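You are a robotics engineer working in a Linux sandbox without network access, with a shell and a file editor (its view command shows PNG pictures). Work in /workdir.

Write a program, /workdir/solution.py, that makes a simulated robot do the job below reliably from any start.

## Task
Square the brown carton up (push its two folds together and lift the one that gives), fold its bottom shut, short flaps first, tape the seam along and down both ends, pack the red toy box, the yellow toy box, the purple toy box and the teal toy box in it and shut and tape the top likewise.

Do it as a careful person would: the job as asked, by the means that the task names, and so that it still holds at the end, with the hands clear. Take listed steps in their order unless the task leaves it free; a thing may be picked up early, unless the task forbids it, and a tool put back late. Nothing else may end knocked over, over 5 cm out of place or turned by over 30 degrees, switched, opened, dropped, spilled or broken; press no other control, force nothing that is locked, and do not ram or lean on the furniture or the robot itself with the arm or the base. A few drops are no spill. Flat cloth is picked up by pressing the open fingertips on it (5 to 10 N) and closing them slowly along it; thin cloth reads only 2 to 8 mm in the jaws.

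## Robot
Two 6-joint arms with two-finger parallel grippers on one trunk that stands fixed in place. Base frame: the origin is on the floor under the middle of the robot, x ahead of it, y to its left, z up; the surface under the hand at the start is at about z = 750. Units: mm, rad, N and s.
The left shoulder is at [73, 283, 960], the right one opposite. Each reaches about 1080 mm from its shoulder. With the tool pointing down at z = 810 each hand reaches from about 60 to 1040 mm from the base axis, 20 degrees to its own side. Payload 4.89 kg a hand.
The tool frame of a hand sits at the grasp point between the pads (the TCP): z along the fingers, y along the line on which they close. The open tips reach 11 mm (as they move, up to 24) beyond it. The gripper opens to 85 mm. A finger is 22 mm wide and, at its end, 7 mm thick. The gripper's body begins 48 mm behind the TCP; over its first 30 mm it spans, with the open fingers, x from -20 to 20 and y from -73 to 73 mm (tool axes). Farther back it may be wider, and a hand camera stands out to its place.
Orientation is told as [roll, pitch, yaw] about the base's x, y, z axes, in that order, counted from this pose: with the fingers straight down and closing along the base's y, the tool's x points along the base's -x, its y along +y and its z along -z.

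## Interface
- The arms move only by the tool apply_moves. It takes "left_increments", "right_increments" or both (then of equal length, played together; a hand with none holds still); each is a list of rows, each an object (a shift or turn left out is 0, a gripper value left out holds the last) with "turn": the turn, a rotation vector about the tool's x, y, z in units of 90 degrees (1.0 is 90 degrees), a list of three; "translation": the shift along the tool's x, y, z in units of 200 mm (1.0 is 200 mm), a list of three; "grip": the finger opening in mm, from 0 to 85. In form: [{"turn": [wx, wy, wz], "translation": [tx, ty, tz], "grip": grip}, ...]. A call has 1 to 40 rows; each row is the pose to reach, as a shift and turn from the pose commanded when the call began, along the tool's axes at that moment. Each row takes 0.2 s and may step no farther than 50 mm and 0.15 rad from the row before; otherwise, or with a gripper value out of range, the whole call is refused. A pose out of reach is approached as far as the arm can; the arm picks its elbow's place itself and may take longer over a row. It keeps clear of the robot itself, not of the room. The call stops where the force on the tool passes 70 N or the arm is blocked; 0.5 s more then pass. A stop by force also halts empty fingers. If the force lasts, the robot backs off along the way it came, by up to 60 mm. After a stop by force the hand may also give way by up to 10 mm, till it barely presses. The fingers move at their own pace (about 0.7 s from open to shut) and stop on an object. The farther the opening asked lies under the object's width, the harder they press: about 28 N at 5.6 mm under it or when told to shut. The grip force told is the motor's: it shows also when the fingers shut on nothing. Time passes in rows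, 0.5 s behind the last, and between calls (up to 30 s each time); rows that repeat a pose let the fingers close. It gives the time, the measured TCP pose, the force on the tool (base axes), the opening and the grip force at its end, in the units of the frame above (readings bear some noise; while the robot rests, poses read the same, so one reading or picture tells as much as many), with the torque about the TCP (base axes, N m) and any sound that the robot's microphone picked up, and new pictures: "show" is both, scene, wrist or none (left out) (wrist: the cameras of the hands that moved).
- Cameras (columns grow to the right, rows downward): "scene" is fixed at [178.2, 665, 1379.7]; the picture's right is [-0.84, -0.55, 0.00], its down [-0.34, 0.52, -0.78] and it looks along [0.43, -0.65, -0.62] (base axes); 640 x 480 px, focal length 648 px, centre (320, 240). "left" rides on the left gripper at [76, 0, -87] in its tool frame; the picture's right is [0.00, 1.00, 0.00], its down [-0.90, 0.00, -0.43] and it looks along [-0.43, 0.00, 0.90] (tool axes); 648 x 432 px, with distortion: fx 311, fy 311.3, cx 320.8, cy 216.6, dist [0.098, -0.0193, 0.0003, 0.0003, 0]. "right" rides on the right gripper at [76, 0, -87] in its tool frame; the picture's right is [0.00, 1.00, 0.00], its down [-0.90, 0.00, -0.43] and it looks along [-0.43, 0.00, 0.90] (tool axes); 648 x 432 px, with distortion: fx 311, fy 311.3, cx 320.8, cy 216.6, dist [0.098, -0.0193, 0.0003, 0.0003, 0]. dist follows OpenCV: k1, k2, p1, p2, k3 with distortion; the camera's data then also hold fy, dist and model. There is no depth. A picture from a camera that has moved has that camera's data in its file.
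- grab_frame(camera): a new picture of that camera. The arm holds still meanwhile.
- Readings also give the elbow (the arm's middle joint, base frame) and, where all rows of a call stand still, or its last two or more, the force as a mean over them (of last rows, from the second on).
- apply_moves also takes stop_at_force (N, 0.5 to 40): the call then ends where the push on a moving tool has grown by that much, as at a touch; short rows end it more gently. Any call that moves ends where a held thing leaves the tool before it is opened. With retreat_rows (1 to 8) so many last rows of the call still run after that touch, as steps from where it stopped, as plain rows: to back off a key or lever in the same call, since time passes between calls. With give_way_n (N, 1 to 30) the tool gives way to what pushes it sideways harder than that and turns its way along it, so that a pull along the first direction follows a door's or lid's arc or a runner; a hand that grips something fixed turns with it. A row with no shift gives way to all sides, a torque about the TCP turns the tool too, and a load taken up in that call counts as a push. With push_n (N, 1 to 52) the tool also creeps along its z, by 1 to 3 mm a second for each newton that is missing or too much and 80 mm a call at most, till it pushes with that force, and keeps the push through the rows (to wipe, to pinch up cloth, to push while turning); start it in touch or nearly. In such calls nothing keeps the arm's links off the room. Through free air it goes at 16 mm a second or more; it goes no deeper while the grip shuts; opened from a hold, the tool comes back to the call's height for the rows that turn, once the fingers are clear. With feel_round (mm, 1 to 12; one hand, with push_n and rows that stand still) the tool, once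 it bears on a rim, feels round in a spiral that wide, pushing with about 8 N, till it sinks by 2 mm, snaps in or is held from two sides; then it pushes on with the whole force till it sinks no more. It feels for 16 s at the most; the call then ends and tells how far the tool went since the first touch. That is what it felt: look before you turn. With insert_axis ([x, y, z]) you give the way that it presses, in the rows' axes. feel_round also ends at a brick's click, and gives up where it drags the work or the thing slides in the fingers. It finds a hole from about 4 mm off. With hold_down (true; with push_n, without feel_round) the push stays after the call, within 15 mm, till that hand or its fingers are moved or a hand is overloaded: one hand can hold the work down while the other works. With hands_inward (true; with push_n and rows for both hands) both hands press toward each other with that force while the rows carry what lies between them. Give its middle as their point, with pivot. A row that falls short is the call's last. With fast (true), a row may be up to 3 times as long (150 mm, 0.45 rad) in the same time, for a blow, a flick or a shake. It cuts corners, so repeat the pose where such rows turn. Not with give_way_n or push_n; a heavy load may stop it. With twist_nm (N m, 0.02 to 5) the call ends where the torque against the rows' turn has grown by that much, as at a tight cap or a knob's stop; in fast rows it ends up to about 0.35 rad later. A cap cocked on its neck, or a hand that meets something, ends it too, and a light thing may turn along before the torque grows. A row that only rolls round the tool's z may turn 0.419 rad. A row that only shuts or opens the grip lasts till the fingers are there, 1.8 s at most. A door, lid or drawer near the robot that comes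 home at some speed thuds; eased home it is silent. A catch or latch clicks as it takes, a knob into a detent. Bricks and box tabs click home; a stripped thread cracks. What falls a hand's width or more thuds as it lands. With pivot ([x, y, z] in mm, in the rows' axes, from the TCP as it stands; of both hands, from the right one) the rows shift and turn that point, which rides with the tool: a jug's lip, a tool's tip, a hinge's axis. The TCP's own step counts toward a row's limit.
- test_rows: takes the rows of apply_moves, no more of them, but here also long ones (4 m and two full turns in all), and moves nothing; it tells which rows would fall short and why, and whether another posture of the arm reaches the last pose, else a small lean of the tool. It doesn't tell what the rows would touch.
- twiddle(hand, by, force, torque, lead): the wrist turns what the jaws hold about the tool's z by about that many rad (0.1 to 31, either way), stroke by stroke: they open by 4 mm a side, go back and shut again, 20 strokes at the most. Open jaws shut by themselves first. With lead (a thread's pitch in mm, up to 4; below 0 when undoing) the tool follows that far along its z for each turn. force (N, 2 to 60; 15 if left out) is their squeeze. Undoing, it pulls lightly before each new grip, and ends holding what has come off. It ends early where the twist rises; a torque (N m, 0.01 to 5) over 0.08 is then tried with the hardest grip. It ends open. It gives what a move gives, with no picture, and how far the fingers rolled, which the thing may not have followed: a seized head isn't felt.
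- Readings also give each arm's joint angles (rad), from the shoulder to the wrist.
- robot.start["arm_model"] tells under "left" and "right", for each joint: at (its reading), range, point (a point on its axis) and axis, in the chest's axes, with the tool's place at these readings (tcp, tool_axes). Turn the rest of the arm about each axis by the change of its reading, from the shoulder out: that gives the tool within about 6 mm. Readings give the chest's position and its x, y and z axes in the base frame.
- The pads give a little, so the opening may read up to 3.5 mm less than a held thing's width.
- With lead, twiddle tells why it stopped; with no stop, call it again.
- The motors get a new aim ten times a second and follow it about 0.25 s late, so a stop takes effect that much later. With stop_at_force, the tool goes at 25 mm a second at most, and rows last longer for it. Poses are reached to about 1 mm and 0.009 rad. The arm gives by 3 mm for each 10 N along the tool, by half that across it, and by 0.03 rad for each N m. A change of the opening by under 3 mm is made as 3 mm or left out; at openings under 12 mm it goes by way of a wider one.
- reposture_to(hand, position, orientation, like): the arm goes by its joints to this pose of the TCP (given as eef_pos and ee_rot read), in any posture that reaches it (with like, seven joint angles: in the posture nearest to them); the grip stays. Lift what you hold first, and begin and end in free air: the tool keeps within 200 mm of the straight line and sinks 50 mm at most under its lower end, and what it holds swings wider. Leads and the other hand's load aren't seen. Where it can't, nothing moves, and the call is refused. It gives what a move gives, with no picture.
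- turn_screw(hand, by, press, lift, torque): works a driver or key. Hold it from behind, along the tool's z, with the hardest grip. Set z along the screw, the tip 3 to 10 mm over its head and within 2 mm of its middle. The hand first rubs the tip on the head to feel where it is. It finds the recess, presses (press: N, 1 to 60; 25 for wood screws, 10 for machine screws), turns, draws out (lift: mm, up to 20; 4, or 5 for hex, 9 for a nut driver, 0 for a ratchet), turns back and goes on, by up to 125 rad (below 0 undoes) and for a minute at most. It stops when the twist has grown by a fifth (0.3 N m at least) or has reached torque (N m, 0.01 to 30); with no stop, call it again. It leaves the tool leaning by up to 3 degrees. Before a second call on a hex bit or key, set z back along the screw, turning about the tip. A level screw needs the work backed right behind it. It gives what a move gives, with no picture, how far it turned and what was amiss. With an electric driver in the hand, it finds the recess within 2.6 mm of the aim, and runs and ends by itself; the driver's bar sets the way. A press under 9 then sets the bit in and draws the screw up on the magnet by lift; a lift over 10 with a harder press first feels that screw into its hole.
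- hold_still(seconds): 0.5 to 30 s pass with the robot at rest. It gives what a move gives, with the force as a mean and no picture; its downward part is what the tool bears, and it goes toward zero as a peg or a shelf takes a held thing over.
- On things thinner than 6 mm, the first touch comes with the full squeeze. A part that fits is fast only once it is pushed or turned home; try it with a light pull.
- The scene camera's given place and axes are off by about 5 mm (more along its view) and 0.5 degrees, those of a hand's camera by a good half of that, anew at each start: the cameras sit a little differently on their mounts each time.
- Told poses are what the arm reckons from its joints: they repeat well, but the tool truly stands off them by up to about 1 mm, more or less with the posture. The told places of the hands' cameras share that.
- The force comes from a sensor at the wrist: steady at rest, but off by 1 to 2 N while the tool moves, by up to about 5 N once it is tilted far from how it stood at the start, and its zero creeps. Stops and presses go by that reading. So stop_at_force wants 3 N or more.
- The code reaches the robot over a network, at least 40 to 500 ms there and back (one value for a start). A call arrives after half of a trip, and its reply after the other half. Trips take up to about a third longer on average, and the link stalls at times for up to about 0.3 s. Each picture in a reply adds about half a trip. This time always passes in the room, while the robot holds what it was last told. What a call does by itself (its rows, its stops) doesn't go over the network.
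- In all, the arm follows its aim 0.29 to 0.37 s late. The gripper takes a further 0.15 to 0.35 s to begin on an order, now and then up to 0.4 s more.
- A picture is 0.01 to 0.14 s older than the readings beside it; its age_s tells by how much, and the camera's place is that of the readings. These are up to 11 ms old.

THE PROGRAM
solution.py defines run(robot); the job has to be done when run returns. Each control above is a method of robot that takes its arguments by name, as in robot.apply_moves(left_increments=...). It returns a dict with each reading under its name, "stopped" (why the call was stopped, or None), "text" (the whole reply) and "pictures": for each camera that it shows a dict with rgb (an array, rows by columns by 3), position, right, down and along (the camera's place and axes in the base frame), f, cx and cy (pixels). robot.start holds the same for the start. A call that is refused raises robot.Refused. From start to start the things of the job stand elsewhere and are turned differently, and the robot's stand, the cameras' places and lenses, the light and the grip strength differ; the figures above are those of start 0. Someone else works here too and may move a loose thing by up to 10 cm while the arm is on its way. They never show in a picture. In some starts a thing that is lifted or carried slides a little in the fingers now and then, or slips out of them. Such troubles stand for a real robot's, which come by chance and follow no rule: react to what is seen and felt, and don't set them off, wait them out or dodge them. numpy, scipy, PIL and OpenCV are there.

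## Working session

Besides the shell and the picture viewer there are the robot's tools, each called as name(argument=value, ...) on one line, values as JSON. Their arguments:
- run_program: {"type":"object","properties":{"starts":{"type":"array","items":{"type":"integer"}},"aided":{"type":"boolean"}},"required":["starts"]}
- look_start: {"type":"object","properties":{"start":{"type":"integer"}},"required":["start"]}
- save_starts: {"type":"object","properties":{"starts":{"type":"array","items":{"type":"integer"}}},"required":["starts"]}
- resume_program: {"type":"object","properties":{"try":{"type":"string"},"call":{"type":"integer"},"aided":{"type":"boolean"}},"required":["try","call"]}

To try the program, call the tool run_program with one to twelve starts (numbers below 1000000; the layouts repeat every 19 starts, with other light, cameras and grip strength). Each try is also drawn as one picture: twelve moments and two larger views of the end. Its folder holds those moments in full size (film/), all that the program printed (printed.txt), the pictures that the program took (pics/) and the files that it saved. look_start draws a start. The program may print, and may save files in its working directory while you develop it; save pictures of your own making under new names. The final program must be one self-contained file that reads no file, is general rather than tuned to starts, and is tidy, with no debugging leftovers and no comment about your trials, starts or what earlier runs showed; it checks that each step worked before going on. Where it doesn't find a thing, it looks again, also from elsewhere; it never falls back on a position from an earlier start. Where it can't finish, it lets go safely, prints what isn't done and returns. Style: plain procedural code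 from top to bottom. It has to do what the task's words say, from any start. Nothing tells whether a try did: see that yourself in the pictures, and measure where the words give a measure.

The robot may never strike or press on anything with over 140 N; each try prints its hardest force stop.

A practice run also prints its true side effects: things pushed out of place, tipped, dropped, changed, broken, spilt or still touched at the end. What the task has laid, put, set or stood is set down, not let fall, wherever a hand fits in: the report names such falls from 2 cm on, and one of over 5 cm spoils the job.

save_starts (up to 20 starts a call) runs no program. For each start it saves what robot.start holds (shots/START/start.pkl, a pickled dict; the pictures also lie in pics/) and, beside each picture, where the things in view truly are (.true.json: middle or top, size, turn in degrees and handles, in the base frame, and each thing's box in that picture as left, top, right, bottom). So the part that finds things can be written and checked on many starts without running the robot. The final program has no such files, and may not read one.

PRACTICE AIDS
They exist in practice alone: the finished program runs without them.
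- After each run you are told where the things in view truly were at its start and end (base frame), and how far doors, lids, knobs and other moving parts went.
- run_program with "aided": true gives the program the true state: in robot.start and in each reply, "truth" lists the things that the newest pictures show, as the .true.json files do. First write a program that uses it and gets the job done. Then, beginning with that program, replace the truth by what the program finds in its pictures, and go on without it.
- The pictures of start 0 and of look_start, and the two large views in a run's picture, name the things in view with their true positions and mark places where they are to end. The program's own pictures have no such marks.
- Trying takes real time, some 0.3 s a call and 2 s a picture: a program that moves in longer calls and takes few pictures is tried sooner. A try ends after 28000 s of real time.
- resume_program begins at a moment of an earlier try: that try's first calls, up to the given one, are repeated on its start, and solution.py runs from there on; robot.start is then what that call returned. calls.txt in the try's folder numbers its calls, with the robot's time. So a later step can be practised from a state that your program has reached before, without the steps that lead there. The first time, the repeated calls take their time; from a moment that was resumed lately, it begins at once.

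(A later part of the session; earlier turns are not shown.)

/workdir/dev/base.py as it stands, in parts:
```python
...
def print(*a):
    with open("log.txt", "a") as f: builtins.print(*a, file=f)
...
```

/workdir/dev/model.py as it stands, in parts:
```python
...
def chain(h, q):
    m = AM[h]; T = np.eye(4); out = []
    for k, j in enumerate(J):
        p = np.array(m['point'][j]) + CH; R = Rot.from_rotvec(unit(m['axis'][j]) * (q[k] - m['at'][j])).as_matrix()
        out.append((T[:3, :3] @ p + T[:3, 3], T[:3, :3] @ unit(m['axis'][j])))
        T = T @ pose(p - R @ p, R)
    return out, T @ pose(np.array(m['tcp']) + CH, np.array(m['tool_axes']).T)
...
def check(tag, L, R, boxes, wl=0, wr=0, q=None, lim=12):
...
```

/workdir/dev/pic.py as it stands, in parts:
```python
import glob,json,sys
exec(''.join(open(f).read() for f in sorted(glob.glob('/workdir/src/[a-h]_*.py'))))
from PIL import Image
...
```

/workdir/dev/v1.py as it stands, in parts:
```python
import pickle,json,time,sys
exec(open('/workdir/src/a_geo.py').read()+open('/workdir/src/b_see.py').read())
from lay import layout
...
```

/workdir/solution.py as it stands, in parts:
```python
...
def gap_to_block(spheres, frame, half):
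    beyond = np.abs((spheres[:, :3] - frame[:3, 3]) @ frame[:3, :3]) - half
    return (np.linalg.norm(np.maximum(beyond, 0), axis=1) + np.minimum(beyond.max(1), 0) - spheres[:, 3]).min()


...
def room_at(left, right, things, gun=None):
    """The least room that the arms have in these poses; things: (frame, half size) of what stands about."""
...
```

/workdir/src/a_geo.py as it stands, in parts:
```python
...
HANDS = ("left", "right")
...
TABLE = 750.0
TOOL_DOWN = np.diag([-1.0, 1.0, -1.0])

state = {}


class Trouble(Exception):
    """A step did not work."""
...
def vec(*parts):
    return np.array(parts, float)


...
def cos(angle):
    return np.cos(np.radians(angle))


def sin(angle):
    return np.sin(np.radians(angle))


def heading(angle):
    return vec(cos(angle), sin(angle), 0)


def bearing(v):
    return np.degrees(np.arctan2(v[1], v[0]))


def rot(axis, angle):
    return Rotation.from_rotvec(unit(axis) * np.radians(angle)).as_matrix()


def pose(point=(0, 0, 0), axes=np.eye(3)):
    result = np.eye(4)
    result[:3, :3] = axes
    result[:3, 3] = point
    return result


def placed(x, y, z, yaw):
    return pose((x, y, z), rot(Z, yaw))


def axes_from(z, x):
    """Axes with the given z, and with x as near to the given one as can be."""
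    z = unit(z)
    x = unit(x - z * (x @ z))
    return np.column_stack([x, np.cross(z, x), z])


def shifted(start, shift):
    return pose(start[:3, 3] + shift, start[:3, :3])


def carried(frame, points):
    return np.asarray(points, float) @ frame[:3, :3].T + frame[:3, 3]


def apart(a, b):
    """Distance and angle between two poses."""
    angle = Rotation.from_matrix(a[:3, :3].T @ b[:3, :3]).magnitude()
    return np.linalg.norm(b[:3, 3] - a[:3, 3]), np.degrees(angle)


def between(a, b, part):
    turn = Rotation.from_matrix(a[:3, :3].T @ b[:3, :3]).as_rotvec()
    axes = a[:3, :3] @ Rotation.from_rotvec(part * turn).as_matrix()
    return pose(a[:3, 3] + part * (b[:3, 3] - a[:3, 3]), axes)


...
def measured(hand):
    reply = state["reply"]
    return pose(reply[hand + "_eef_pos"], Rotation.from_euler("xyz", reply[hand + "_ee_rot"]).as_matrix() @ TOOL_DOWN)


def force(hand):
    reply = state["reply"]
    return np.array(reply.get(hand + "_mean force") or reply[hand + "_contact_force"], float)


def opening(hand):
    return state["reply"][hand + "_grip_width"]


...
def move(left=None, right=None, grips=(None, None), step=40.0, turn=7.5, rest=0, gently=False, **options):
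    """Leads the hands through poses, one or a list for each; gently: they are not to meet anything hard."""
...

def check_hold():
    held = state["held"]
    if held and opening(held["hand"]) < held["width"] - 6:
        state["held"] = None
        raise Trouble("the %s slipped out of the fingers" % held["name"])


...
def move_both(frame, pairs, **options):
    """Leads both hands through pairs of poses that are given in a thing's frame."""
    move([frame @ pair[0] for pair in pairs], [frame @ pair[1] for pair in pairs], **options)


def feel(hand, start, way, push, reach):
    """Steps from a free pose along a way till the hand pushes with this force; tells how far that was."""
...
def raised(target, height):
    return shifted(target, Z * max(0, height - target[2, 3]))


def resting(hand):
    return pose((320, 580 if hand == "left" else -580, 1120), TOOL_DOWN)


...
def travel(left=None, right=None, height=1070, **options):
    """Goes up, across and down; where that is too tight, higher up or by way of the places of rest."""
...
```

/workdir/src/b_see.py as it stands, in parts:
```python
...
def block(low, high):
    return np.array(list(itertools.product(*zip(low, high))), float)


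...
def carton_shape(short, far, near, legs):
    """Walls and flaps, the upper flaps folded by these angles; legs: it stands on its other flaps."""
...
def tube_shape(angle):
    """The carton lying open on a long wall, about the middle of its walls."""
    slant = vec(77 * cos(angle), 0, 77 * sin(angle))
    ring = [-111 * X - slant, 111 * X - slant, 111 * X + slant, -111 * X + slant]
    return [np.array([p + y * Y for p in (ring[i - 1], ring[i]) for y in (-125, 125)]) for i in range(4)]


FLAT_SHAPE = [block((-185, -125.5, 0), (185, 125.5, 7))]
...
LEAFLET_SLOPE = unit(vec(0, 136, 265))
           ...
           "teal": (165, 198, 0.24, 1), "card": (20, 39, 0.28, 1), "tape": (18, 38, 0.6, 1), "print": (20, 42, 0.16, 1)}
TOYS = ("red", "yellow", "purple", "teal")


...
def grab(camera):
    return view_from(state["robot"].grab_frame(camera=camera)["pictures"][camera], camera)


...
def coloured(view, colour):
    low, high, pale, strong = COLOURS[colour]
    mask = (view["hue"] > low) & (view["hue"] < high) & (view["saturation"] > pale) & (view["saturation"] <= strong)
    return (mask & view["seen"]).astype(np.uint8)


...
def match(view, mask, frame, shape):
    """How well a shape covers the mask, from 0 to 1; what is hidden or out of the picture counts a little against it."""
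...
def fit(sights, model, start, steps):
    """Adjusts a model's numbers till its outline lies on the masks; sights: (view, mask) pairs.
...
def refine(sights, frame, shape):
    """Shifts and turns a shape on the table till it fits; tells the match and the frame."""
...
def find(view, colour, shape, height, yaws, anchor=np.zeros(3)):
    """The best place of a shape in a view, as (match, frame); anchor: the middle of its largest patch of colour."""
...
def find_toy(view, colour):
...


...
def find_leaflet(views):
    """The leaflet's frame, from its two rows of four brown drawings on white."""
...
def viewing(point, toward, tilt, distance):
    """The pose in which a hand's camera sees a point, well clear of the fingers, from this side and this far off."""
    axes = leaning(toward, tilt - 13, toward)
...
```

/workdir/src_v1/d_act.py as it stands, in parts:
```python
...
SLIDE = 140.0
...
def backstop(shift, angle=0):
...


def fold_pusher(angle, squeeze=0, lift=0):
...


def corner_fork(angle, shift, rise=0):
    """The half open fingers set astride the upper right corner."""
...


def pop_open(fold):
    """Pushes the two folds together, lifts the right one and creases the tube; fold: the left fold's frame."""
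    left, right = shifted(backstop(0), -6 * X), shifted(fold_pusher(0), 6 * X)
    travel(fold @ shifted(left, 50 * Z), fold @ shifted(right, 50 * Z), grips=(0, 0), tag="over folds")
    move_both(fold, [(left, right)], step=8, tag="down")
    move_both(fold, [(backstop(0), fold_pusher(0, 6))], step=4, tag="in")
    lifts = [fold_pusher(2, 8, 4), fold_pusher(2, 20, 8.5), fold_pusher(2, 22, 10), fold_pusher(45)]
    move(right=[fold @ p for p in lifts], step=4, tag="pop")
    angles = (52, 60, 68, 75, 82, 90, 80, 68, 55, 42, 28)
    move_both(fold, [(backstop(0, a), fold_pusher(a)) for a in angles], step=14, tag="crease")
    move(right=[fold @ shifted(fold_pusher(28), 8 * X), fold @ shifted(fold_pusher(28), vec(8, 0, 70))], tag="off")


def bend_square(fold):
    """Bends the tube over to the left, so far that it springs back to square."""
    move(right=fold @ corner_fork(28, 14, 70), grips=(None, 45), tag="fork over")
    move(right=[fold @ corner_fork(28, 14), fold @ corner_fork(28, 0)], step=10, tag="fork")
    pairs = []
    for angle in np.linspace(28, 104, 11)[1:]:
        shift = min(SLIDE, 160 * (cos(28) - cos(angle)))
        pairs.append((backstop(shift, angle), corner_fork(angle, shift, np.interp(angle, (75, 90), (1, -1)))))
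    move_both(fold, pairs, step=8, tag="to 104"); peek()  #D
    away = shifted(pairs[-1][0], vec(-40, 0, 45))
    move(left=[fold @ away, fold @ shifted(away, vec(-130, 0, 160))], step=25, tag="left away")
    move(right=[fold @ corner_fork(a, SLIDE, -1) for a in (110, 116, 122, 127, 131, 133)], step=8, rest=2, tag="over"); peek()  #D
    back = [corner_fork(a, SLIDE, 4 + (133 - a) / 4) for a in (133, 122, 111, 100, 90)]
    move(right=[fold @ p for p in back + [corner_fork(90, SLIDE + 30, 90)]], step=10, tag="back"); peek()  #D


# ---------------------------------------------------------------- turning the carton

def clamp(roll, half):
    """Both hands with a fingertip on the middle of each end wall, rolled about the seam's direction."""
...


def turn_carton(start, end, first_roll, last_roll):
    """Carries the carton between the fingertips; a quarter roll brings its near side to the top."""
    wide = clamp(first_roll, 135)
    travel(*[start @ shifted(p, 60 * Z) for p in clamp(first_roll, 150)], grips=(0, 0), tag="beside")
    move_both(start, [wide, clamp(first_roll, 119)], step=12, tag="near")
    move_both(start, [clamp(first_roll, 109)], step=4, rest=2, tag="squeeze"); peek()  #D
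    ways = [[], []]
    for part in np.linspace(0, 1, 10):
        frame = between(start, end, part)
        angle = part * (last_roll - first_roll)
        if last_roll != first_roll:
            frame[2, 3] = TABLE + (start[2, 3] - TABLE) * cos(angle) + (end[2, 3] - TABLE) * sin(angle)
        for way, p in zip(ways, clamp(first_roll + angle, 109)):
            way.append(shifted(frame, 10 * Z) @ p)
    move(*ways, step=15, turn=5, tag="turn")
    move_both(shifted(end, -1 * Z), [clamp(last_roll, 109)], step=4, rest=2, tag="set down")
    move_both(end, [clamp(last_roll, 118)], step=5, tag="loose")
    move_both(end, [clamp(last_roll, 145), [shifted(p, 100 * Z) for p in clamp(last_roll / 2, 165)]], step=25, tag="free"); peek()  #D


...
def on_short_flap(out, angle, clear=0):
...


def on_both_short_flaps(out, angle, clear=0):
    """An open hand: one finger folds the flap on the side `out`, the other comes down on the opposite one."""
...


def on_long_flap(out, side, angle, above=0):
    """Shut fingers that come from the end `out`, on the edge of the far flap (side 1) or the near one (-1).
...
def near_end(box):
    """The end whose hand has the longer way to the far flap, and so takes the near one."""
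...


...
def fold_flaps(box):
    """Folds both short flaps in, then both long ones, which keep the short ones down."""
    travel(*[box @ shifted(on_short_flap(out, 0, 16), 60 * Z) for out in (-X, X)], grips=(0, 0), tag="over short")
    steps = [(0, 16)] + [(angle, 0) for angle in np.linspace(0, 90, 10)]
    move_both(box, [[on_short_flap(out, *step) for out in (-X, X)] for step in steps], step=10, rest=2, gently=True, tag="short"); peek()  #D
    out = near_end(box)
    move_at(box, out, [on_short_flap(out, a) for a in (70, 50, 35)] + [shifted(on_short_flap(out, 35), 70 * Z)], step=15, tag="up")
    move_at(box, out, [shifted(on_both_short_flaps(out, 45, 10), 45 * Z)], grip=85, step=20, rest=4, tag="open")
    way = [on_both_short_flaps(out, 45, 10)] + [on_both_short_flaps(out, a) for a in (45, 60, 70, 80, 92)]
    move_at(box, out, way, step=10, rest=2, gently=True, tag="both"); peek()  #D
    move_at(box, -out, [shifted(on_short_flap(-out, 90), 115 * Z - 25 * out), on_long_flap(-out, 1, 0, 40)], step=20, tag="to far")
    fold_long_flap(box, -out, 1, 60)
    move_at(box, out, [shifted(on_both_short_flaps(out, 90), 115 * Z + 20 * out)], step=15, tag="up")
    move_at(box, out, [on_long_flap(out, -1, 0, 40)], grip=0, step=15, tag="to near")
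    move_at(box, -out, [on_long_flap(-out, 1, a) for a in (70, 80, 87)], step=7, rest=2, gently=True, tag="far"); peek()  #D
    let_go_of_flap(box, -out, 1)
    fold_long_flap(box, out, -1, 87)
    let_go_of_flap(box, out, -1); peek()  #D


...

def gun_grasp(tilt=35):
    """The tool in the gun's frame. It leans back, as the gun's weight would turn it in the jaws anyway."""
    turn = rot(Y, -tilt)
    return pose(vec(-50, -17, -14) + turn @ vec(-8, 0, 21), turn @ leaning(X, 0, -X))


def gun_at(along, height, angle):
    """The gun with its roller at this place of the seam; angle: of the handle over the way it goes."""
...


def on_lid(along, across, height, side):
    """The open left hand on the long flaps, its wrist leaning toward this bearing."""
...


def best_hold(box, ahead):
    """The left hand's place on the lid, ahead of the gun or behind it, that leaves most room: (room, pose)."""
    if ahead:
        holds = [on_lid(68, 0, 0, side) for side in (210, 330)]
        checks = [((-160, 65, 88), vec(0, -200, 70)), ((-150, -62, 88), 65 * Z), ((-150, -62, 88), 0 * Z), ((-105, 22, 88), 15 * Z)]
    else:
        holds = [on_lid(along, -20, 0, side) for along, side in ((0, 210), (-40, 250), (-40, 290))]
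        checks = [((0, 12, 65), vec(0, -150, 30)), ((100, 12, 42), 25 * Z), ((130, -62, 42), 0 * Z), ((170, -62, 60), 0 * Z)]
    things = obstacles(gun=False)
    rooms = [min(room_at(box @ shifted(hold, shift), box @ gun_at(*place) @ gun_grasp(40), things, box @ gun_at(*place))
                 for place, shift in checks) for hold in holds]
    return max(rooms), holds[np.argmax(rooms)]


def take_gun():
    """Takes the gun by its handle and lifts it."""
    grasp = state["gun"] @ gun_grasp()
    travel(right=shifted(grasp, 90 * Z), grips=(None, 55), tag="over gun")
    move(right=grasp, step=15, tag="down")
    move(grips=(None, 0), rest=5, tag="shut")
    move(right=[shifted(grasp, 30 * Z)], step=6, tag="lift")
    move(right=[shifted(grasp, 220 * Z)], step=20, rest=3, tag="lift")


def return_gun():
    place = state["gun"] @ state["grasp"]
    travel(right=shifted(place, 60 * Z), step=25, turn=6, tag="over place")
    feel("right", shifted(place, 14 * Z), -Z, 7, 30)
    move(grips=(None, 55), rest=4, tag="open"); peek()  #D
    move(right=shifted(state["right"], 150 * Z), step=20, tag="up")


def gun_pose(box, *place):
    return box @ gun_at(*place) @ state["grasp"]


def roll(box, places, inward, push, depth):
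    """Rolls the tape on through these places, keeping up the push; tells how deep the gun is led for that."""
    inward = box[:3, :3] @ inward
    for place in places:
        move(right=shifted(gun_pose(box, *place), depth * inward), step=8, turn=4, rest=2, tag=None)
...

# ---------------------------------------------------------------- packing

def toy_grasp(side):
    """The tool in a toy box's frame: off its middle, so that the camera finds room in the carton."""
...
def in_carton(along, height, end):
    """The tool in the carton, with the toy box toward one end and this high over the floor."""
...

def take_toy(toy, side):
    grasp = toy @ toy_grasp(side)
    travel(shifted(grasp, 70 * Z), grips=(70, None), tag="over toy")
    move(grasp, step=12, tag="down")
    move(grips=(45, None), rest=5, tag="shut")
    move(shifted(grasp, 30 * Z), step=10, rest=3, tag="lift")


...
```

```bash
cd /workdir/src; python3 - <<'E'
import re
s=open('d_act.py').read()
# --- squaring: bend from any angle
a=s.index('def pop_open'); b=s.index('# ---------------------------------------------------------------- turning')
s=s[:a]+'''def pop_open(fold):
    """Pushes the two folds together, lifts the right one and creases the tube; fold: the left fold's frame."""
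    left, right = shifted(backstop(0), -7 * X), shifted(fold_pusher(0), 7 * X)
    travel(fold @ shifted(left, 50 * Z), fold @ shifted(right, 50 * Z), grips=(0, 0), tag="over folds"); audit()  #D
    move_both(fold, [(left, right)], step=8, gently=True, tag="down")
    move_both(fold, [(backstop(0), fold_pusher(0, 6))], step=4, tag="in")
    lifts = [fold_pusher(2, 8, 4), fold_pusher(2, 20, 8.5), fold_pusher(2, 22, 10), fold_pusher(45)]
    move(right=[fold @ p for p in lifts], step=4, tag="pop")
    angles = (52, 60, 68, 75, 82, 90, 80, 68, 55, 42, 28)
    move_both(fold, [(backstop(0, a), fold_pusher(a)) for a in angles], step=14, tag="crease")
    move_both(fold, [(shifted(backstop(0), shift * vec(-1, 0, 1)), shifted(fold_pusher(28), shift))
                     for shift in (8 * X, vec(8, 0, 70))], tag="off")


def bend_square(fold, start):
    """Bends the tube over to the left from this angle, so far that it springs back to square."""
    stop = shifted(backstop(0, start), -7 * X)
    travel(fold @ shifted(stop, 70 * Z), fold @ corner_fork(start, 14, 70), grips=(0, 45), tag="fork over"); audit()  #D
    move_both(fold, [(stop, corner_fork(start, 14)), (backstop(0, start), corner_fork(start, 0))], step=10, gently=True, tag="fork")
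    pairs = []
    for angle in np.linspace(start, 104, 11)[1:]:
        shift = min(SLIDE, 160 * (cos(start) - cos(angle)))
        pairs.append((backstop(shift, angle), corner_fork(angle, shift, np.interp(angle, (75, 90), (1, -1)))))
    move_both(fold, pairs, step=8, tag="to 104")
    away = shifted(pairs[-1][0], vec(-40, 0, 45))
    move(left=[fold @ away, fold @ shifted(away, vec(-130, 0, 160))], step=25, tag="left away")
    move(right=[fold @ corner_fork(a, shift, -1) for a in (110, 116, 122, 127, 131, 133)], step=8, rest=2, tag="over")
    back = [corner_fork(a, shift, 4 + (133 - a) / 4) for a in (133, 122, 111, 100, 90)]
    move(right=[fold @ p for p in back + [corner_fork(90, shift + 30, 90)]], step=10, tag="back")


'''+s[b:]
a=s.index('def best_hold'); b=s.index('# ---------------------------------------------------------------- packing')
s=s[:a]+'''def best_hold(box, ahead):
    """The left hand's place on the lid, ahead of the gun or behind it, that leaves most room: (room, pose)."""
    if ahead:
        holds = [on_lid(68, 0, 0, side) for side in (210, 330)]
        checks = [((-160, 65, 88), vec(0, -200, 70)), ((-150, -62, 88), 65 * Z), ((-150, -62, 88), 0 * Z), ((-105, 22, 88), 15 * Z)]
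    else:
        holds = [on_lid(along, -20, 0, side) for along, side in ((0, 210), (-40, 250), (-40, 290))]
        checks = [((0, 12, 65), vec(0, -150, 30)), ((100, 12, 42), 25 * Z), ((136, -12, 22), 0 * Z),
                  ((120, -64, 22), 0 * Z), ((120, -64, 50), 0 * Z), ((150, -64, 55), 0 * Z)]
    things = obstacles(without="gun")
    rooms = [min(room_at(box @ shifted(hold, shift), gun_pose(box, *place), things, box @ gun_at(*place))
                 for place, shift in checks) for hold in holds]
    return max(rooms), holds[np.argmax(rooms)]


def gun_pose(box, *place):
    return box @ gun_at(*place) @ state["grasp"]


def gun_held_at(tool):
    return tool @ np.linalg.inv(state["grasp"]) if state["held"] and state["held"]["name"] == "gun" else None


def take_gun():
    """Takes the gun by its handle and lifts it."""
    grasp = locate("gun", "right") @ gun_grasp(35)
    travel(right=shifted(grasp, 90 * Z), grips=(None, 55), tag="over gun"); audit()  #D
    move(right=grasp, step=15, gently=True, tag="down")
    move(grips=(None, 0), rest=5, tag="shut")
    state["grasp"] = gun_grasp(41)
    state["gun home"] = state["places"]["gun"]
    take_hold("right", "gun", 20)
    move(right=shifted(grasp, 30 * Z), step=6, tag="lift")
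    move(right=shifted(grasp, 220 * Z), step=20, rest=3, tag="lift"); true_grasp()  #D


def put_gun_back():
    place = state["gun home"] @ state["grasp"]
    travel(right=shifted(place, 60 * Z), step=25, turn=6, tag="over place"); true_grasp()  #D
    feel("right", shifted(place, 16 * Z), -Z, 7, 34)
    state["held"], state["places"]["gun"] = None, state["gun home"]
    move(grips=(None, 55), rest=4, tag="open")
    move(right=shifted(state["right"], 150 * Z), step=20, tag="up")


def roll(box, places, inward, push, depth):
    """Rolls the tape on through these places, keeping up the push; tells how deep the gun is led for that."""
    inward = box[:3, :3] @ inward
    for place in places:
        move(right=shifted(gun_pose(box, *place), depth * inward), step=8, turn=4, rest=2, tag=None)
        felt = (state["free force"] - force("right")) @ inward
        log("     ", np.round(place).tolist(), "d %.1f F" % depth, (force("right") - state["free force"]) @ box[:3, :3], "w%.1f" % opening("right"))  #D
        if felt < 1:
            raise Trouble("the roller lost touch with the carton")
        depth += np.clip((push - felt) * (0.35 if inward[2] < -0.5 else 0.8), -4, 4)
    return depth


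def tape_seam(box):
    """Lays one strip: up the first end, along the seam and down the other end, and cuts it."""
    ahead, behind = best_hold(box, True)[1], best_hold(box, False)[1]
    travel(box @ shifted(ahead, vec(0, -200, 70)), grips=(85, None), tag="left waits")
    move(right=raised(state["right"], box[2, 3] + 200), step=25, tag="gun up")
    move(right=[gun_pose(box, -160, 65, 88), gun_pose(box, -150, -62, 88)], step=25, turn=6, tag="beside"); true_grasp(); audit()  #D
    move(left=box @ shifted(ahead, 65 * Z), step=25, tag="left over")
    move(left=box @ shifted(ahead, -11 * Z), step=8, rest=2, gently=True, tag="straddle")
    state["heard"] = ""
    depth = feel("right", gun_pose(box, -137, -64, 88), box[:3, 0], 4.5, 36) - 14
    first = roll(box, [(-123, height, 88) for height in (-52, -38, -24, -10)], X, 5, depth) - 123
    move(right=[gun_pose(box, first, 4, 88), gun_pose(box, first - 5, 26, 88)], step=8, tag="corner")
    slid = feel("right", gun_pose(box, -100, 26, 88), -Z, 10, 28) - 12
    state["grasp"] = shifted(state["grasp"], slid * X)
    away = vec(0, -150, 30)
    move(left=[box @ shifted(*p) for p in ((ahead, 18 * Z), (ahead, away), (behind, away))], step=15, tag="left off")
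    depth = roll(box, [(along, 14, 65 - 0.23 * along) for along in range(-80, 1, 20)], -Z, 8.5, 0)
    depth = roll(box, [(along, 14, 65 - 0.23 * along) for along in range(20, 101, 20)], -Z, 7, depth)
    move(left=box @ shifted(behind, 25 * Z), step=20, tag="left on")
    move(left=box @ shifted(behind, -11 * Z), step=8, rest=2, gently=True, tag="straddle")
    move(right=[gun_pose(box, 112, 14 - depth, 42), gun_pose(box, 136, 16 - depth, 22)], step=6, turn=4, tag="corner")
    depth = feel("right", gun_pose(box, 136, -12, 22), -box[:3, 0], 5.5, 32) - 13
    depth = roll(box, [(123, height, 22) for height in (-25, -38, -51, -64)], -X, 5.5, depth)
    if "snap" in state["heard"]:
        raise Trouble("the tape broke off")
    for angle in (28, 34, 39, 43, 46, 49, 52, 55):
        depth = roll(box, [(123, -64, angle)], -X, 4.5, depth)
        if "snap" in state["heard"]:
            break
    move(right=[gun_pose(box, 150, -64, angle), gun_pose(box, 170, 60, angle)], step=15, tag="off"); true_grasp()  #D
    move(left=[box @ shifted(behind, 25 * Z), box @ shifted(behind, vec(0, -150, 70))], step=15, tag="clear")


'''+s[b:]
s=re.sub(r'; peek\(\)  #D','',s)
s=s.replace('def gun_grasp(tilt=35):','def gun_grasp(tilt):')
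a=s.index('def take_toy')
s=s[:a]+'''def take_toy(colour):
    toy = locate(colour, "left")
    things = obstacles(without=colour)
    grasp = max((toy @ toy_grasp(side) for side in (-1, 1)), key=lambda p: room_at(p, state["right"], things[1:]))
    travel(shifted(grasp, 70 * Z), grips=(72, None), tag="over toy"); audit()  #D
    move(grasp, step=12, gently=True, tag="down")
    move(grips=(45, None), rest=5, tag="shut")
    take_hold("left", colour, 51)
    move(shifted(grasp, 30 * Z), step=10, rest=3, tag="lift")


def stow_toy(box, count):
    end, floor = (-1, 1)[count % 2], 40 * (count // 2)
    travel(box @ in_carton(0, 195, end), height=985, tag="over carton"); audit()  #D
    move([box @ in_carton(0, 105, end), box @ in_carton(33, 95, end), box @ in_carton(33, floor + 10, end)], step=8, gently=True, tag="in")
    feel("left", state["left"], -Z, 4, 20); peek()  #D
    state["held"] = None
    move(grips=(62, None), rest=4, tag="open")
    move([box @ in_carton(33, 195, end)], step=15, tag="out"); peek()  #D
'''
s=s.replace('''grips=(0, 0), tag="beside")
    move_both(start, [wide, clamp(first_roll, 119)], step=12, tag="near")''','''grips=(0, 0), tag="beside"); audit()  #D
    move_both(start, [wide, clamp(first_roll, 119)], step=12, gently=True, tag="near")''')
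s=s.replace('''grips=(0, 0), tag="over short")''','''grips=(0, 0), tag="over short"); audit()  #D''')
open('d_act.py','w').write(s)

s=open('a_geo.py').read()
s=s.replace('''def check_hold():''','''def take_hold(hand, name, width):
    """Notes what the fingers have shut on."""
    if abs(opening(hand) - width) > 5:
        raise Trouble("the fingers missed the %s" % NAMES[name])
    state["held"] = {"hand": hand, "name": name, "width": width, "from": state["places"].pop(name)}


def check_hold():''')
s=s.replace('''        state["held"] = None
        raise Trouble("the %s slipped out of the fingers" % held["name"])''','''        state["held"] = None
        raise Trouble("the %s slipped out of the fingers" % NAMES[held["name"]])''')
s=s.replace('''held["width"] - 6:''','''held["width"] - 5:''')
s=s.replace('''TOOL_DOWN = np.diag([-1.0, 1.0, -1.0])
''','''TOOL_DOWN = np.diag([-1.0, 1.0, -1.0])
TOYS = ("red", "yellow", "purple", "teal")
NAMES = {"flat": "flat carton", "gun": "tape gun", "leaflet": "leaflet", **{toy: toy + " toy box" for toy in TOYS}}
''')
open('a_geo.py','w').write(s)
s=open('b_see.py').read()
s=s.replace('''TOYS = ("red", "yellow", "purple", "teal")
''','')
open('b_see.py','w').write(s)
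E
cat > e_plan.py <<'E'
# ---------------------------------------------------------------- choosing places

LYING, STANDING, UPRIGHT = TABLE + 78, TABLE + 126, TABLE + 53
BLOCKS = {"leaflet": [(pose(-96 * Y + 150 * LEAFLET_SLOPE, axes_from(LEAFLET_SLOPE, X)), vec(210, 4, 152))],
          "gun": [(pose(45 * X), vec(110, 62, 29)), (pose((-93, -17, 0)), vec(62, 12, 18))],
          **{toy: [(pose(), vec(26, 48, 20))] for toy in TOYS}}


def at_height(frame, height):
    return shifted(frame, Z * (height - frame[2, 3]))


def facing(box):
    """The same carton with its x axis toward the robot's right."""
    return box @ pose(axes=rot(Z, 180 if box[1, 0] > 0 else 0))


def obstacles(without=None):
    """The table and the things on it other than the carton, as (frame, half size)."""
    things = [(frame @ part, half) for name, frame in state["places"].items() if name != without for part, half in BLOCKS.get(name, [])]
    return [(pose((600, 0, TABLE - 50)), vec(330, 900, 50))] + things


def known_table():
    """The sides of the area between the things, where the table is sure to be."""
    corners = [carried(frame, block(-half, half)) for frame, half in obstacles()[1:]]
    return ConvexHull(np.vstack(corners + [carried(state["places"]["flat"], FLAT_SHAPE[0])])[:, :2]).equations


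def ground_room(box, depth):
    """The room on the table round a carton of this half depth."""
    rim = np.vstack([np.linspace(a, b, 8) for a, b in itertools.combinations(block((-113, -depth, 0), (113, depth, 0))[::2], 2)])
    rim = np.c_[carried(at_height(box, TABLE + 15), rim), np.zeros(len(rim))]
    feet = carried(box, block((-113, -78, 0), (113, 78, 0)))[:, :2]
    overhang = (feet @ state["table"][:, :2].T + state["table"][:, 2]).max()
    return min([gap_to_block(rim, *thing) + 10 for thing in obstacles()[1:]] + [30 - 2 * overhang])


def best_roll(start, end, quarter):
    """The hands' first roll that leaves most room for a turn of the carton, as (room, roll)."""
    def room(roll):
        pairs = [[start @ p for p in clamp(roll, 150)], [end @ p for p in clamp(roll + quarter, 150)]]
        return min(60, *(room_at(*pair, things) for pair in pairs))

    things = obstacles()
    rolls = (-35, -45, -25, -55) if quarter else (15, 0, 30, -15, 45, -30)
    return max(((room(roll), roll) for roll in rolls), key=lambda option: option[0])


def rolled(box):
    """The carton's frame after a quarter roll."""
    if box[2, 3] != LYING:
        return at_height(box, LYING)
    return at_height(box, UPRIGHT if state["bottom taped"] else STANDING)


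def rolling_room(box):
    box = facing(box)
    yield ground_room(box, 130)
    yield best_roll(box, rolled(box), 90)[0]


def closing_room(box):
    yield ground_room(box, 80)
    for ahead in (True, False):
        yield best_hold(box, ahead)[0]
    box = facing(box)
    out = near_end(box)
    for pair in ((on_short_flap(out, 0, 16), on_short_flap(-out, 0, 16)), (on_both_short_flaps(out, 90), on_long_flap(-out, 1, 0)),
                 (on_long_flap(out, -1, 0, 40), on_long_flap(-out, 1, 87))):
        left, right = pair if out[0] < 0 else pair[::-1]
        yield room_at(box @ left, box @ right, obstacles())


def packing_room(box):
    yield ground_room(box, 80)
    for end, height in itertools.product((-1, 1), (0, 195)):
        yield room_at(box @ in_carton(33, height, end), resting("right"), obstacles()[1:])


def least(rooms, floor):
    """The least of these rooms, 45 at the most; the rest are not worked out once one is under the floor."""
    result = 45
    for room in rooms:
        result = min(result, room)
        if result <= floor:
            break
    return result


def carrying_room(box, place):
    box, place = facing(box), facing(place)
    yield ground_room(between(box, place, 0.5), 130 if box[2, 3] == LYING else 80) + 20
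    yield best_roll(box, place, 0)[0] + 10


def best_place(rooms, yaws):
    """Where the carton is to stand for the next step: where it is, unless another place leaves much more room."""
    box = state["box"]
    here = [box, box @ pose(axes=rot(Z, 180))]
    most, best = max(((least(rooms(place), -99), place) for place in here), key=lambda option: option[0])
    log("      here %.0f" % most)  #D
    if most >= 22:
        return best
    most += 5
    shifts = sorted(itertools.product(range(-180, 181, 20), repeat=2), key=lambda shift: np.hypot(*shift))
    for (dx, dy), yaw in itertools.product(shifts, yaws):
        place = placed(state["centre"][0] + dx, state["centre"][1] + dy, box[2, 3], yaw)
        room = least(itertools.chain(rooms(place), carrying_room(box, place)), most)
        if room > most:
            most, best = room + 1, place
    log("      best %.0f" % most, best[:3, 3], "%.0f" % bearing(best[:3, 0]))  #D
    return best


E
cat > f_look.py <<'E'
# ---------------------------------------------------------------- finding things

LOOKOUTS = (((480, 170), (480, -400)), ((720, 150), (800, -380)), ((400, 380), (480, -640)), ((420, 20), (620, -330)))
GOOD = {"flat": 0.8, "gun": 0.72, "leaflet": 0.7, **{toy: 0.8 for toy in TOYS}}


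def find_in(views, name):
    if name == "leaflet":
        return find_leaflet(views)
    finder = {"flat": find_flat, "gun": find_gun}.get(name, lambda view: find_toy(view, name))
    return max((finder(view) for view in views), key=lambda found: found[0])


def survey(names):
    """Looks over the table from one pair of places after another, till these things are seen well."""
    names = list(names)
    for spots in LOOKOUTS:
        travel(*[viewing(vec(*spot, TABLE), -X, 18, 520) for spot in spots], grips=(85, 85), tag="lookout")
        views = [grab(camera) for camera in ("scene",) + HANDS]
        for name in names[:]:
            quality, frame = find_in(views, name)
            found(name, quality, frame)  #D
            if quality >= GOOD[name]:
                state["places"][name] = frame
                names.remove(name)
        if not names:
            return
    raise Trouble("the %s is nowhere to be seen" % NAMES[names[0]])


def look_down(hand, point, sides):
    """A view of a point from straight above, with the camera on that of these sides which leaves most room."""
    other = HANDS[hand == "left"]
    options = [{hand: viewing(point, heading(side), tilt, 400), other: resting(other)} for tilt in (0, 20) for side in sides]
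    travel(**max(options, key=lambda option: min(20, room_at(**option, things=obstacles()))), grips=(85, 85), tag="look down")
    return grab(hand)


def locate(name, hand):
    """Looks at a thing from close by; searches for it if it is gone."""
    for _ in range(4):
        if name not in state["places"]:
            survey([name])
        last = state["places"].pop(name)
        quality, frame = find_in([look_down(hand, last[:3, 3], (180, 140, 220))], name)
        found(name, quality, frame)  #D
        if quality >= GOOD[name]:
            state["places"][name] = frame
            if apart(last, frame)[0] < 30:
                return frame
    raise Trouble("the %s is not seen clearly" % NAMES[name])


def calibrate(hand, name):
    """Sees one thing from opposite sides; half the difference is how far the camera sits off its told place."""
    for _ in range(3):
        point = state["places"][name][:3, 3]
        views = [look_down(hand, point, [side]) for side in (90, 270)]
        (first, a), (second, b) = [find_in([view], name) for view in views]
        found(name, first, a); found(name, second, b)  #D
        if min(first, second) >= GOOD[name] and apart(a, b)[0] < 22:
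            state["mounts"][hand] = (b - a)[:3, 3] @ views[0]["camera"][:3, :3] / 2
            log("      mount", hand, state["mounts"][hand])  #D
            return
        locate(name, hand)
    raise Trouble("the %s camera could not be checked" % hand)


def carton_sights():
    """The carton as both hands see it from its ends."""
    if state["views"] is None:
        box, things, poses = facing(state["box"]), obstacles(), {}
        for hand, out in zip(HANDS, (-X, X)):
            options = [{**{other: resting(other) for other in HANDS}, hand: box @ viewing(0 * Z, rot(Z, -out[0] * swing) @ out, tilt, 390)}
                       for tilt in (54, 46, 38) for swing in (15, 30, 0, 45)]
            poses[hand] = max(options, key=lambda option: min(25, room_at(**option, things=things)))[hand]
        travel(**poses, grips=(85, 85), tag="look at carton")
        state["views"] = [grab(hand) for hand in HANDS]
    return [(view, coloured(view, "card")) for view in state["views"]]


def find_carton(forms):
    """Finds the carton in one of these forms, (height, shape), and tells which it has."""
    for _ in range(4):
        sights, last = carton_sights(), state["box"]
        results = [refine(sights, at_height(last, height), shape) for height, shape in forms]
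        if max(result[0] for result in results) < 0.8:
            views = state["views"] + [grab("scene")]
            yaws = bearing(last[:3, 0]) + np.arange(-75, 76, 15)
            for i, (height, shape) in enumerate(forms):
                guesses = [find(view, "card", shape, height, yaws)[1] for view in views]
                tries = [refine(sights, guess, shape) for guess in guesses if guess is not None]
                results[i] = max(tries + [results[i]], key=lambda result: result[0])
        best = int(np.argmax([result[0] for result in results]))
        quality, state["box"] = results[best]
        log("      carton", best, ["%.2f" % r[0] for r in results]); audit(False)  #D
        if quality >= 0.75 and apart(at_height(last, 0), at_height(state["box"], 0))[0] < 60:
            return best
        state["views"] = None
    raise Trouble("the carton is not seen as it should be")


E
cat > g_job.py <<'E'
# ---------------------------------------------------------------- the steps and their checks

def tube_form(angle):
    return (TABLE, FLAT_SHAPE) if angle < 8 else (TABLE + 1 + 77 * sin(angle), tube_shape(angle))


def is_square():
    """Measures the angle at which the short walls stand."""
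    def model(numbers):
        height, shape = tube_form(max(8, numbers[3]))
        return placed(*numbers[:2], height, numbers[2]), shape

    angles = (0, 30, 60, 90, 120)
    state["angle"] = angles[find_carton([tube_form(angle) for angle in angles])]
    if state["angle"]:
        box = state["box"]
        numbers = fit(carton_sights(), model, np.r_[box[:2, 3], bearing(box[:3, 0]), state["angle"]], (8, 8, 3, 10))[1]
        state["box"], state["angle"] = model(numbers)[0], numbers[3]
        log("      angle %.1f" % state["angle"]); audit(False)  #D
    return abs(state["angle"] - 90) < 15


def square_up():
    angle = state["angle"]
    fold = at_height(facing(state["box"]), TABLE) @ pose(-(110 + 75 * cos(angle)) * X)
    if angle < 8:
        pop_open(fold)
    else:
        bend_square(fold, angle)
        state["box"] = state["box"] @ pose((SLIDE - 75 * cos(angle)) * X)


def shape_at(height, lid=(0, 0, 0)):
    """The squared carton's shape when its middle is at this height; lid: the angles of its upper flaps."""
    if height == LYING and state["bottom taped"]:
        return [part @ rot(X, 90).T for part in carton_shape(0, 0, 0, False)]
    if height == LYING:
        return tube_shape(90)
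    if height == STANDING and state["bottom taped"]:
        return carton_shape(90, 90, 90, True)
    return carton_shape(*lid, height == STANDING)


def look_again():
    """Finds the carton as it stood, or as a roll or a fall has left it."""
    state["box"] = facing(state["box"])
    find_carton([(height, shape_at(height)) for height in (LYING, STANDING, UPRIGHT)[:2 + state["bottom taped"]]])


def make_room(rooms, yaws):
    """Carries the carton to a place with room for the next step, if need be."""
    place = best_place(rooms, yaws)
    start, end = facing(state["box"]), facing(place)
    if apart(start, end)[0] + apart(start, end)[1] > 1:
        roll = best_roll(start, end, 0)[1]
        turn_carton(start, end, roll, roll)
        state["box"] = end
        look_again()
        if apart(state["box"], end)[0] > 15 or apart(state["box"], end)[1] > 6:
            raise Trouble("the carton did not come along")
    return state["box"] if place[1, 0] < 0 else state["box"] @ pose(axes=rot(Z, 180))


def stands(height):
    look_again()
    return state["box"][2, 3] == height


def roll_over():
    box = facing(make_room(rolling_room, (-90, -80, -100, -70, -110, -55, -40)))
    roll = best_roll(box, rolled(box), 90)[1]
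    turn_carton(box, rolled(box), roll, roll + 90)


def close_up():
    box = make_room(closing_room, (-130, -120, -140, -110, 150, 135, 165))
    height, legs = box[2, 3], box[2, 3] == STANDING
    fold_flaps(facing(box))
    state["box"] = box
    lids = [(86, 43, 43), (0, 0, 0), (86, 0, 43), (86, 43, 0), (90, 90, 90)]
    find_carton([(height, carton_shape(*lid, legs)) for lid in lids]); peek()  #D
    box = state["box"]
    take_gun()
    tape_seam(box)
    travel(resting("left"))
    move(right=gun_pose(box, 0, 130, 55), step=25, turn=6, tag="over box")
    put_gun_back()
    find_carton([(height, carton_shape(*lid, legs)) for lid in lids]); peek()  #D


def pack(colour):
    box = make_room(packing_room, (-90, -110, -130, -70))
    take_toy(colour)
    stow_toy(facing(box), TOYS.index(colour))


def until(check, action, *arguments):
    for _ in range(5):
        if check(*arguments):
            return
        action()
    raise Trouble("it did not work after several attempts")


def begin(robot):
    robot = Counted(robot)  #D
    state.update(robot=robot, reply=robot.start, heard="", held=None, views=None, casts={}, mounts={}, places={}, grasp=gun_grasp(41))
    state.update({hand: measured(hand) for hand in HANDS})
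    state["bottom taped"] = False
    restore()  #D


def get_to_know_the_table():
    survey(NAMES)
    calibrate("right", "flat")
    calibrate("left", TOYS[0])
    state["table"] = known_table()
    state["box"] = state["places"].pop("flat")
    state["centre"] = state["box"][:2, 3]


E
cat > z_dev.py <<'E'


# ---- development only
import builtins, pickle, time
np.set_printoptions(precision=1, suppress=True, linewidth=200)
def log(*a):
    with open("log.txt", "a") as f: builtins.print(*a, file=f)
TRUTH = {}
SAVED = None
class Counted:
    def __init__(s, robot): s.r = robot; s.n = 0; s.start = robot.start; s.Refused = robot.Refused; s.note(robot.start)
    def note(s, r):
        for t in r.get("truth") or []: TRUTH[t["name"]] = dict(t, at=s.n)
    def __getattr__(s, name):
        def call(**k):
            s.n += 1; r = getattr(s.r, name)(**k); s.note(r); return r
        return call
def mark(name):
    keep = {k: v for k, v in state.items() if k not in ("robot", "reply", "views", "left", "right")}
    keep["n"] = state["robot"].n
    pickle.dump(keep, open("state_%d.pkl" % state["robot"].n, "wb")); log("==== #%d t%.0f cpu%.0f %s" % (state["robot"].n, state["reply"]["time"], time.process_time(), name))
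def restore():
    if SAVED: 
        keep = pickle.loads(SAVED); state["robot"].n = keep.pop("n"); state.update(keep)
def report(tag, hands=HANDS, last=True):
    r = state["reply"]
    known = ("time", "left_", "right_", "chest", "pictures", "truth", "left joints", "right joints", "stopped in", "hardest press", "stops so far")
    extra = [l for l in r["text"].split("\n") if l and not l.startswith(known)]
    if not ((last and tag is not None) or extra or r["stopped"]): return
    s = "#%d t%.0f %s" % (state["robot"].n, r["time"], tag)
    f = lambda v, p="%.0f": ",".join(p % x for x in v)
    for h in hands:
        M = measured(h); d, a = apart(M, state[h])
        s += " | %s %s%s F%s w%.0f" % (h[0].upper(), f(M[:3, 3]), " e%.0f/%.1f" % (d, a) if d > 2 or a > 0.8 else "", f(force(h)), opening(h))
    if r["stopped"]: s += " STOP " + str(r["stopped"]).replace("the force on the tool changed by as much as was asked", "touch").replace("stopped in ", "").replace("the commanded pose is now the measured one", "[sync]")[:150]
    if extra: s += " TXT " + " / ".join(extra)[:200]
    log(s)
def flaps(n0):
    return " ".join("%s%s=%d" % (n.split()[2][0], n.split()[3][0].upper(), t["now"]) for n, t in sorted(TRUTH.items(), key=lambda k: k[0].split()[::-1]) if "now" in t and t["at"] > n0 and (abs(t["now"]) > 2 or "wall" in n))
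def peek(*cams):
    if not TRUTH: return
    n0 = state["robot"].n
    for c in cams or ("scene",): state["robot"].grab_frame(camera=c)
    log("      peek #%d" % state["robot"].n, flaps(n0 - 2))
def true_place(name, n0):
    t = TRUTH.get({"flat": "brown carton", "gun": "red tape gun"}.get(name, NAMES[name]))
    if not t or t["at"] <= n0: return None
    return np.array(t["centre"]) + (75 * heading(t["yaw"]) if name == "flat" else 0), t["yaw"], t["tilt"]
def off(name, frame, t):
    per = 360 if name == "gun" else 180
    return "%.1f,%.1f,%.1f" % (*(frame[:2, 3] - t[0][:2]), (bearing(frame[:3, 0]) - t[1] + per / 2) % per - per / 2) + (" tilt %d" % t[2] if t[2] else "")
def found(name, q, frame):
    t = true_place(name, state["robot"].n - 3)
    log("      found %s %.2f" % (name, q), "-" if frame is None else "%.0f,%.0f,%.0f" % (*frame[:2, 3], bearing(frame[:3, 0])), "err " + off(name, frame, t) if t and frame is not None else "")
def audit(grab=True):
    """belief against truth"""
    if not TRUTH: return
    n0 = state["robot"].n
    if grab:
        for c in ("scene", "right"): state["robot"].grab_frame(camera=c)
    else: n0 -= 3
    s = "      audit #%d" % state["robot"].n
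    W = {n.split()[2]: np.array(t["centre"]) for n, t in TRUTH.items() if n.endswith("wall") and t["at"] > n0}
    c = TRUTH.get("brown carton")
    if c and c["at"] > n0: W["front"] = np.array(c["centre"])
    if "box" in state:
        box = facing(state["box"]); mid = [(W[a] + W[b]) / 2 for a, b in (("left", "right"), ("front", "back")) if a in W and b in W]
        if mid: s += " box err %s" % ((box[:3, 3] - mid[0]) @ box[:3, :3])
        if "left" in W and "right" in W: s += " %.1f" % ((bearing(box[:3, 0]) - bearing(W["right"] - W["left"]) + 90) % 180 - 90)
        s += " " + flaps(n0)
    for name, frame in state["places"].items():
        t = true_place(name, n0)
        if t and (np.linalg.norm(frame[:2, 3] - t[0][:2]) > (25 if name == "leaflet" else 12) or (t[2] and name != "leaflet")): s += " MOVED %s %s" % (name, off(name, frame, t))
    log(s)
def true_grasp():
    """where the roller truly is, against the belief, in the gun's frame"""
    if not TRUTH: return
    state["robot"].grab_frame(camera="right"); t = TRUTH["red tape gun"]; Gi = state["grasp"] @ np.linalg.inv(measured("right"))
    c, hd = [carried(Gi, p) for p in (t["centre"], t["handles"][0])]
    a = np.degrees(np.arctan2(hd[2] - c[2], c[0] - hd[0])); log("      gun in hand #%d" % state["robot"].n, c, hd, "tilt %.1f roller z %.1f" % (a, c[2] - 139 * sin(a)), t["at"] - state["robot"].n)
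E
cat > build.py <<'E'
import sys,re,glob,os
# build.py dev main.py [state.pkl] | build.py final
mode=sys.argv[1]
saved=open(sys.argv[3],'rb').read() if len(sys.argv)>3 else None
os.chdir('/workdir/src')
parts=sorted(glob.glob('[a-h]_*.py'))
if mode=='dev': parts+=['z_dev.py']+[a for a in sys.argv[2:3] if a!='-']
out=[]
for p in parts:
    for l in open(p).read().split('\n')[:-1]:
        if mode=='final':
            if l.endswith('#D'):
                m=re.match(r'(.*?); (peek|audit|true_grasp|mark|state\["why"\] =)',l)
                if not m or re.match(r'\s*(log|found|why|mark)\b',l): continue
                l=m.group(1)
            l=re.sub(r', tag=("[^"]*"|None|tag)','',l)
        elif l=='SAVED = None' and saved: l='SAVED = %r'%saved
        out.append(l)
open('/workdir/solution.py','w').write('\n'.join(out).rstrip('\n')+'\n')
compile(open('/workdir/solution.py').read(),'s','exec'); print('ok',len(out))
E
rm t[1-5].py
cat > t1.py <<'E'
def run(robot):
    begin(robot)
    get_to_know_the_table(); mark("surveyed")
    until(is_square, square_up); mark("square")
    state["box"] = at_height(state["box"], LYING)
    until(stands, roll_over, STANDING); mark("standing")
    close_up(); state["bottom taped"] = True; mark("taped")
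    until(stands, roll_over, UPRIGHT); mark("upright")
    for c in TOYS:
        pack(c); look_again(); mark("packed " + c)
    close_up(); mark("done")
E
python3 build.py dev t1.py
```

```text
ok 1281
```

run_program(starts=[0], aided=true)

```text
start 0: the program crashed; ended at 677 s after 337 calls; force stops 0; side effects: none; picture: runs/058_start0/film.png
truly, at the start (base frame, mm): brown carton middle [521.0, -210.0, 752.0], turned -95.0 degrees; red toy box middle [406.0, 64.0, 770.0], turned 171.0 degrees; brown carton inside top [477.0, -206.0, 828.0], turned -95.0 degrees; yellow toy box middle [465.0, 261.0, 770.0], turned -133.0 degrees; purple toy box middle [653.0, 79.0, 770.0], turned 80.0 degrees; teal toy box middle [538.0, 65.0, 770.0], turned 9.0 degrees; brown carton back top flap middle [596.0, -368.0, 761.0], turned to 0.0 degrees (shut 90.0, open 0.0); brown carton front top flap middle [610.0, -218.0, 752.0], turned to 0.0 degrees (shut 90.0, open 0.0); brown carton left top flap middle [609.0, -183.0, 758.0], turned to 0.0 degrees (shut 90.0, open 0.0); brown carton back wall middle [507.0, -359.0, 761.0], turned to 178.0 degrees (shut 90.0, open 0.0); brown carton left wall middle [525.0, -175.0, 758.0], turned to 2.0 degrees (shut 90.0, open 0.0); brown carton back bottom flap middle [419.0, -351.0, 761.0], turned to 0.0 degrees (shut 90.0, open 0.0); brown carton front bottom flap middle [433.0, -202.0, 752.0], turned to 0.0 degrees (shut 90.0, open 0.0); brown carton left bottom flap middle [440.0, -167.0, 758.0], turned to 0.0 degrees (shut 90.0, open 0.0); leaflet middle [856.0, -169.0, 883.0], turned -85.0 degrees; red tape gun middle [516.0, -571.0, 779.0], turned 10.0 degrees
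truly, at the end (base frame, mm): brown carton middle [566.0, -189.0, 802.0], turned -80.0 degrees; red toy box middle [480.0, -147.0, 777.0], turned 11.0 degrees; yellow toy box middle [499.0, -252.0, 777.0], turned 10.0 degrees; purple toy box middle [653.0, 1.0, 770.0], turned 83.0 degrees; teal toy box middle [538.0, 65.0, 770.0], turned 9.0 degrees; brown carton left wall middle [471.0, -92.0, 802.0], turned to 90.1 degrees (shut 90.0, open 0.0); brown carton left top flap middle [471.0, -92.0, 887.0], turned to 0.0 degrees (shut 90.0, open 0.0); brown carton left bottom flap middle [477.0, -130.0, 755.0], turned to 89.7 degrees (shut 90.0, open 0.0); brown carton front bottom flap middle [528.0, -196.0, 752.0], turned to 90.0 degrees (shut 90.0, open 0.0); brown carton front top flap middle [566.0, -189.0, 891.0], turned to 0.2 degrees (shut 90.0, open 0.0); leaflet middle [856.0, -169.0, 883.0], turned -85.0 degrees; brown carton back wall middle [414.0, -215.0, 802.0], turned to 89.9 degrees (shut 90.0, open 0.0); brown carton right bottom flap middle [503.0, -275.0, 755.0], turned to 89.7 degrees (shut 90.0, open 0.0); brown carton back top flap middle [415.0, -215.0, 891.0], turned to 1.2 degrees (shut 90.0, open 0.0); brown carton right top flap middle [510.0, -312.0, 887.0], turned to -0.0 degrees (shut 90.0, open 0.0); red tape gun middle [525.0, -570.0, 779.0], turned 10.0 degrees
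truly, parts that move: brown carton back top flap turns from 90 (shut) to 0 (open) degrees: 0 at the start, -0.2 to 1.3 on the way, 1.2 at the end; brown carton front top flap turns from 90 (shut) to 0 (open) degrees: 0 at the start, 0 to 1.5 on the way, 0.2 at the end; brown carton left top flap turns from 90 (shut) to 0 (open) degrees: 0 at the start, 0 to 0 on the way, 0 at the end; brown carton back wall turns from 90 (shut) to 0 (open) degrees: 178 at the start, 45 to 178 on the way, 89.9 at the end; brown carton left wall turns from 90 (shut) to 0 (open) degrees: 2 at the start, 2 to 135 on the way, 90.1 at the end; brown carton back bottom flap turns from 90 (shut) to 0 (open) degrees: 0 at the start, 0 to 90.3 on the way, 90 at the end; brown carton front bottom flap turns from 90 (shut) to 0 (open) degrees: 0 at the start, 0 to 90.3 on the way, 90 at the end; brown carton left bottom flap turns from 90 (shut) to 0 (open) degrees: 0 at the start, 0 to 90.7 on the way, 89.7 at the end
Traceback (most recent call last):
  File "solution.py", line 1280, in run
    pack(c); look_again(); mark("packed " + c)
    ~~~~^^^
  File "solution.py", line 1162, in pack
    take_toy(colour)
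    ~~~~~~~~^^^^^^^^
  File "solution.py", line 841, in take_toy
    take_hold("left", colour, 51)
    ~~~~~~~~~^^^^^^^^^^^^^^^^^^^^
  File "solution.py", line 189, in take_hold
    raise Trouble("the fingers missed the %s" % NAMES[name])
<run_path>.Trouble: the fingers missed the purple toy box
```

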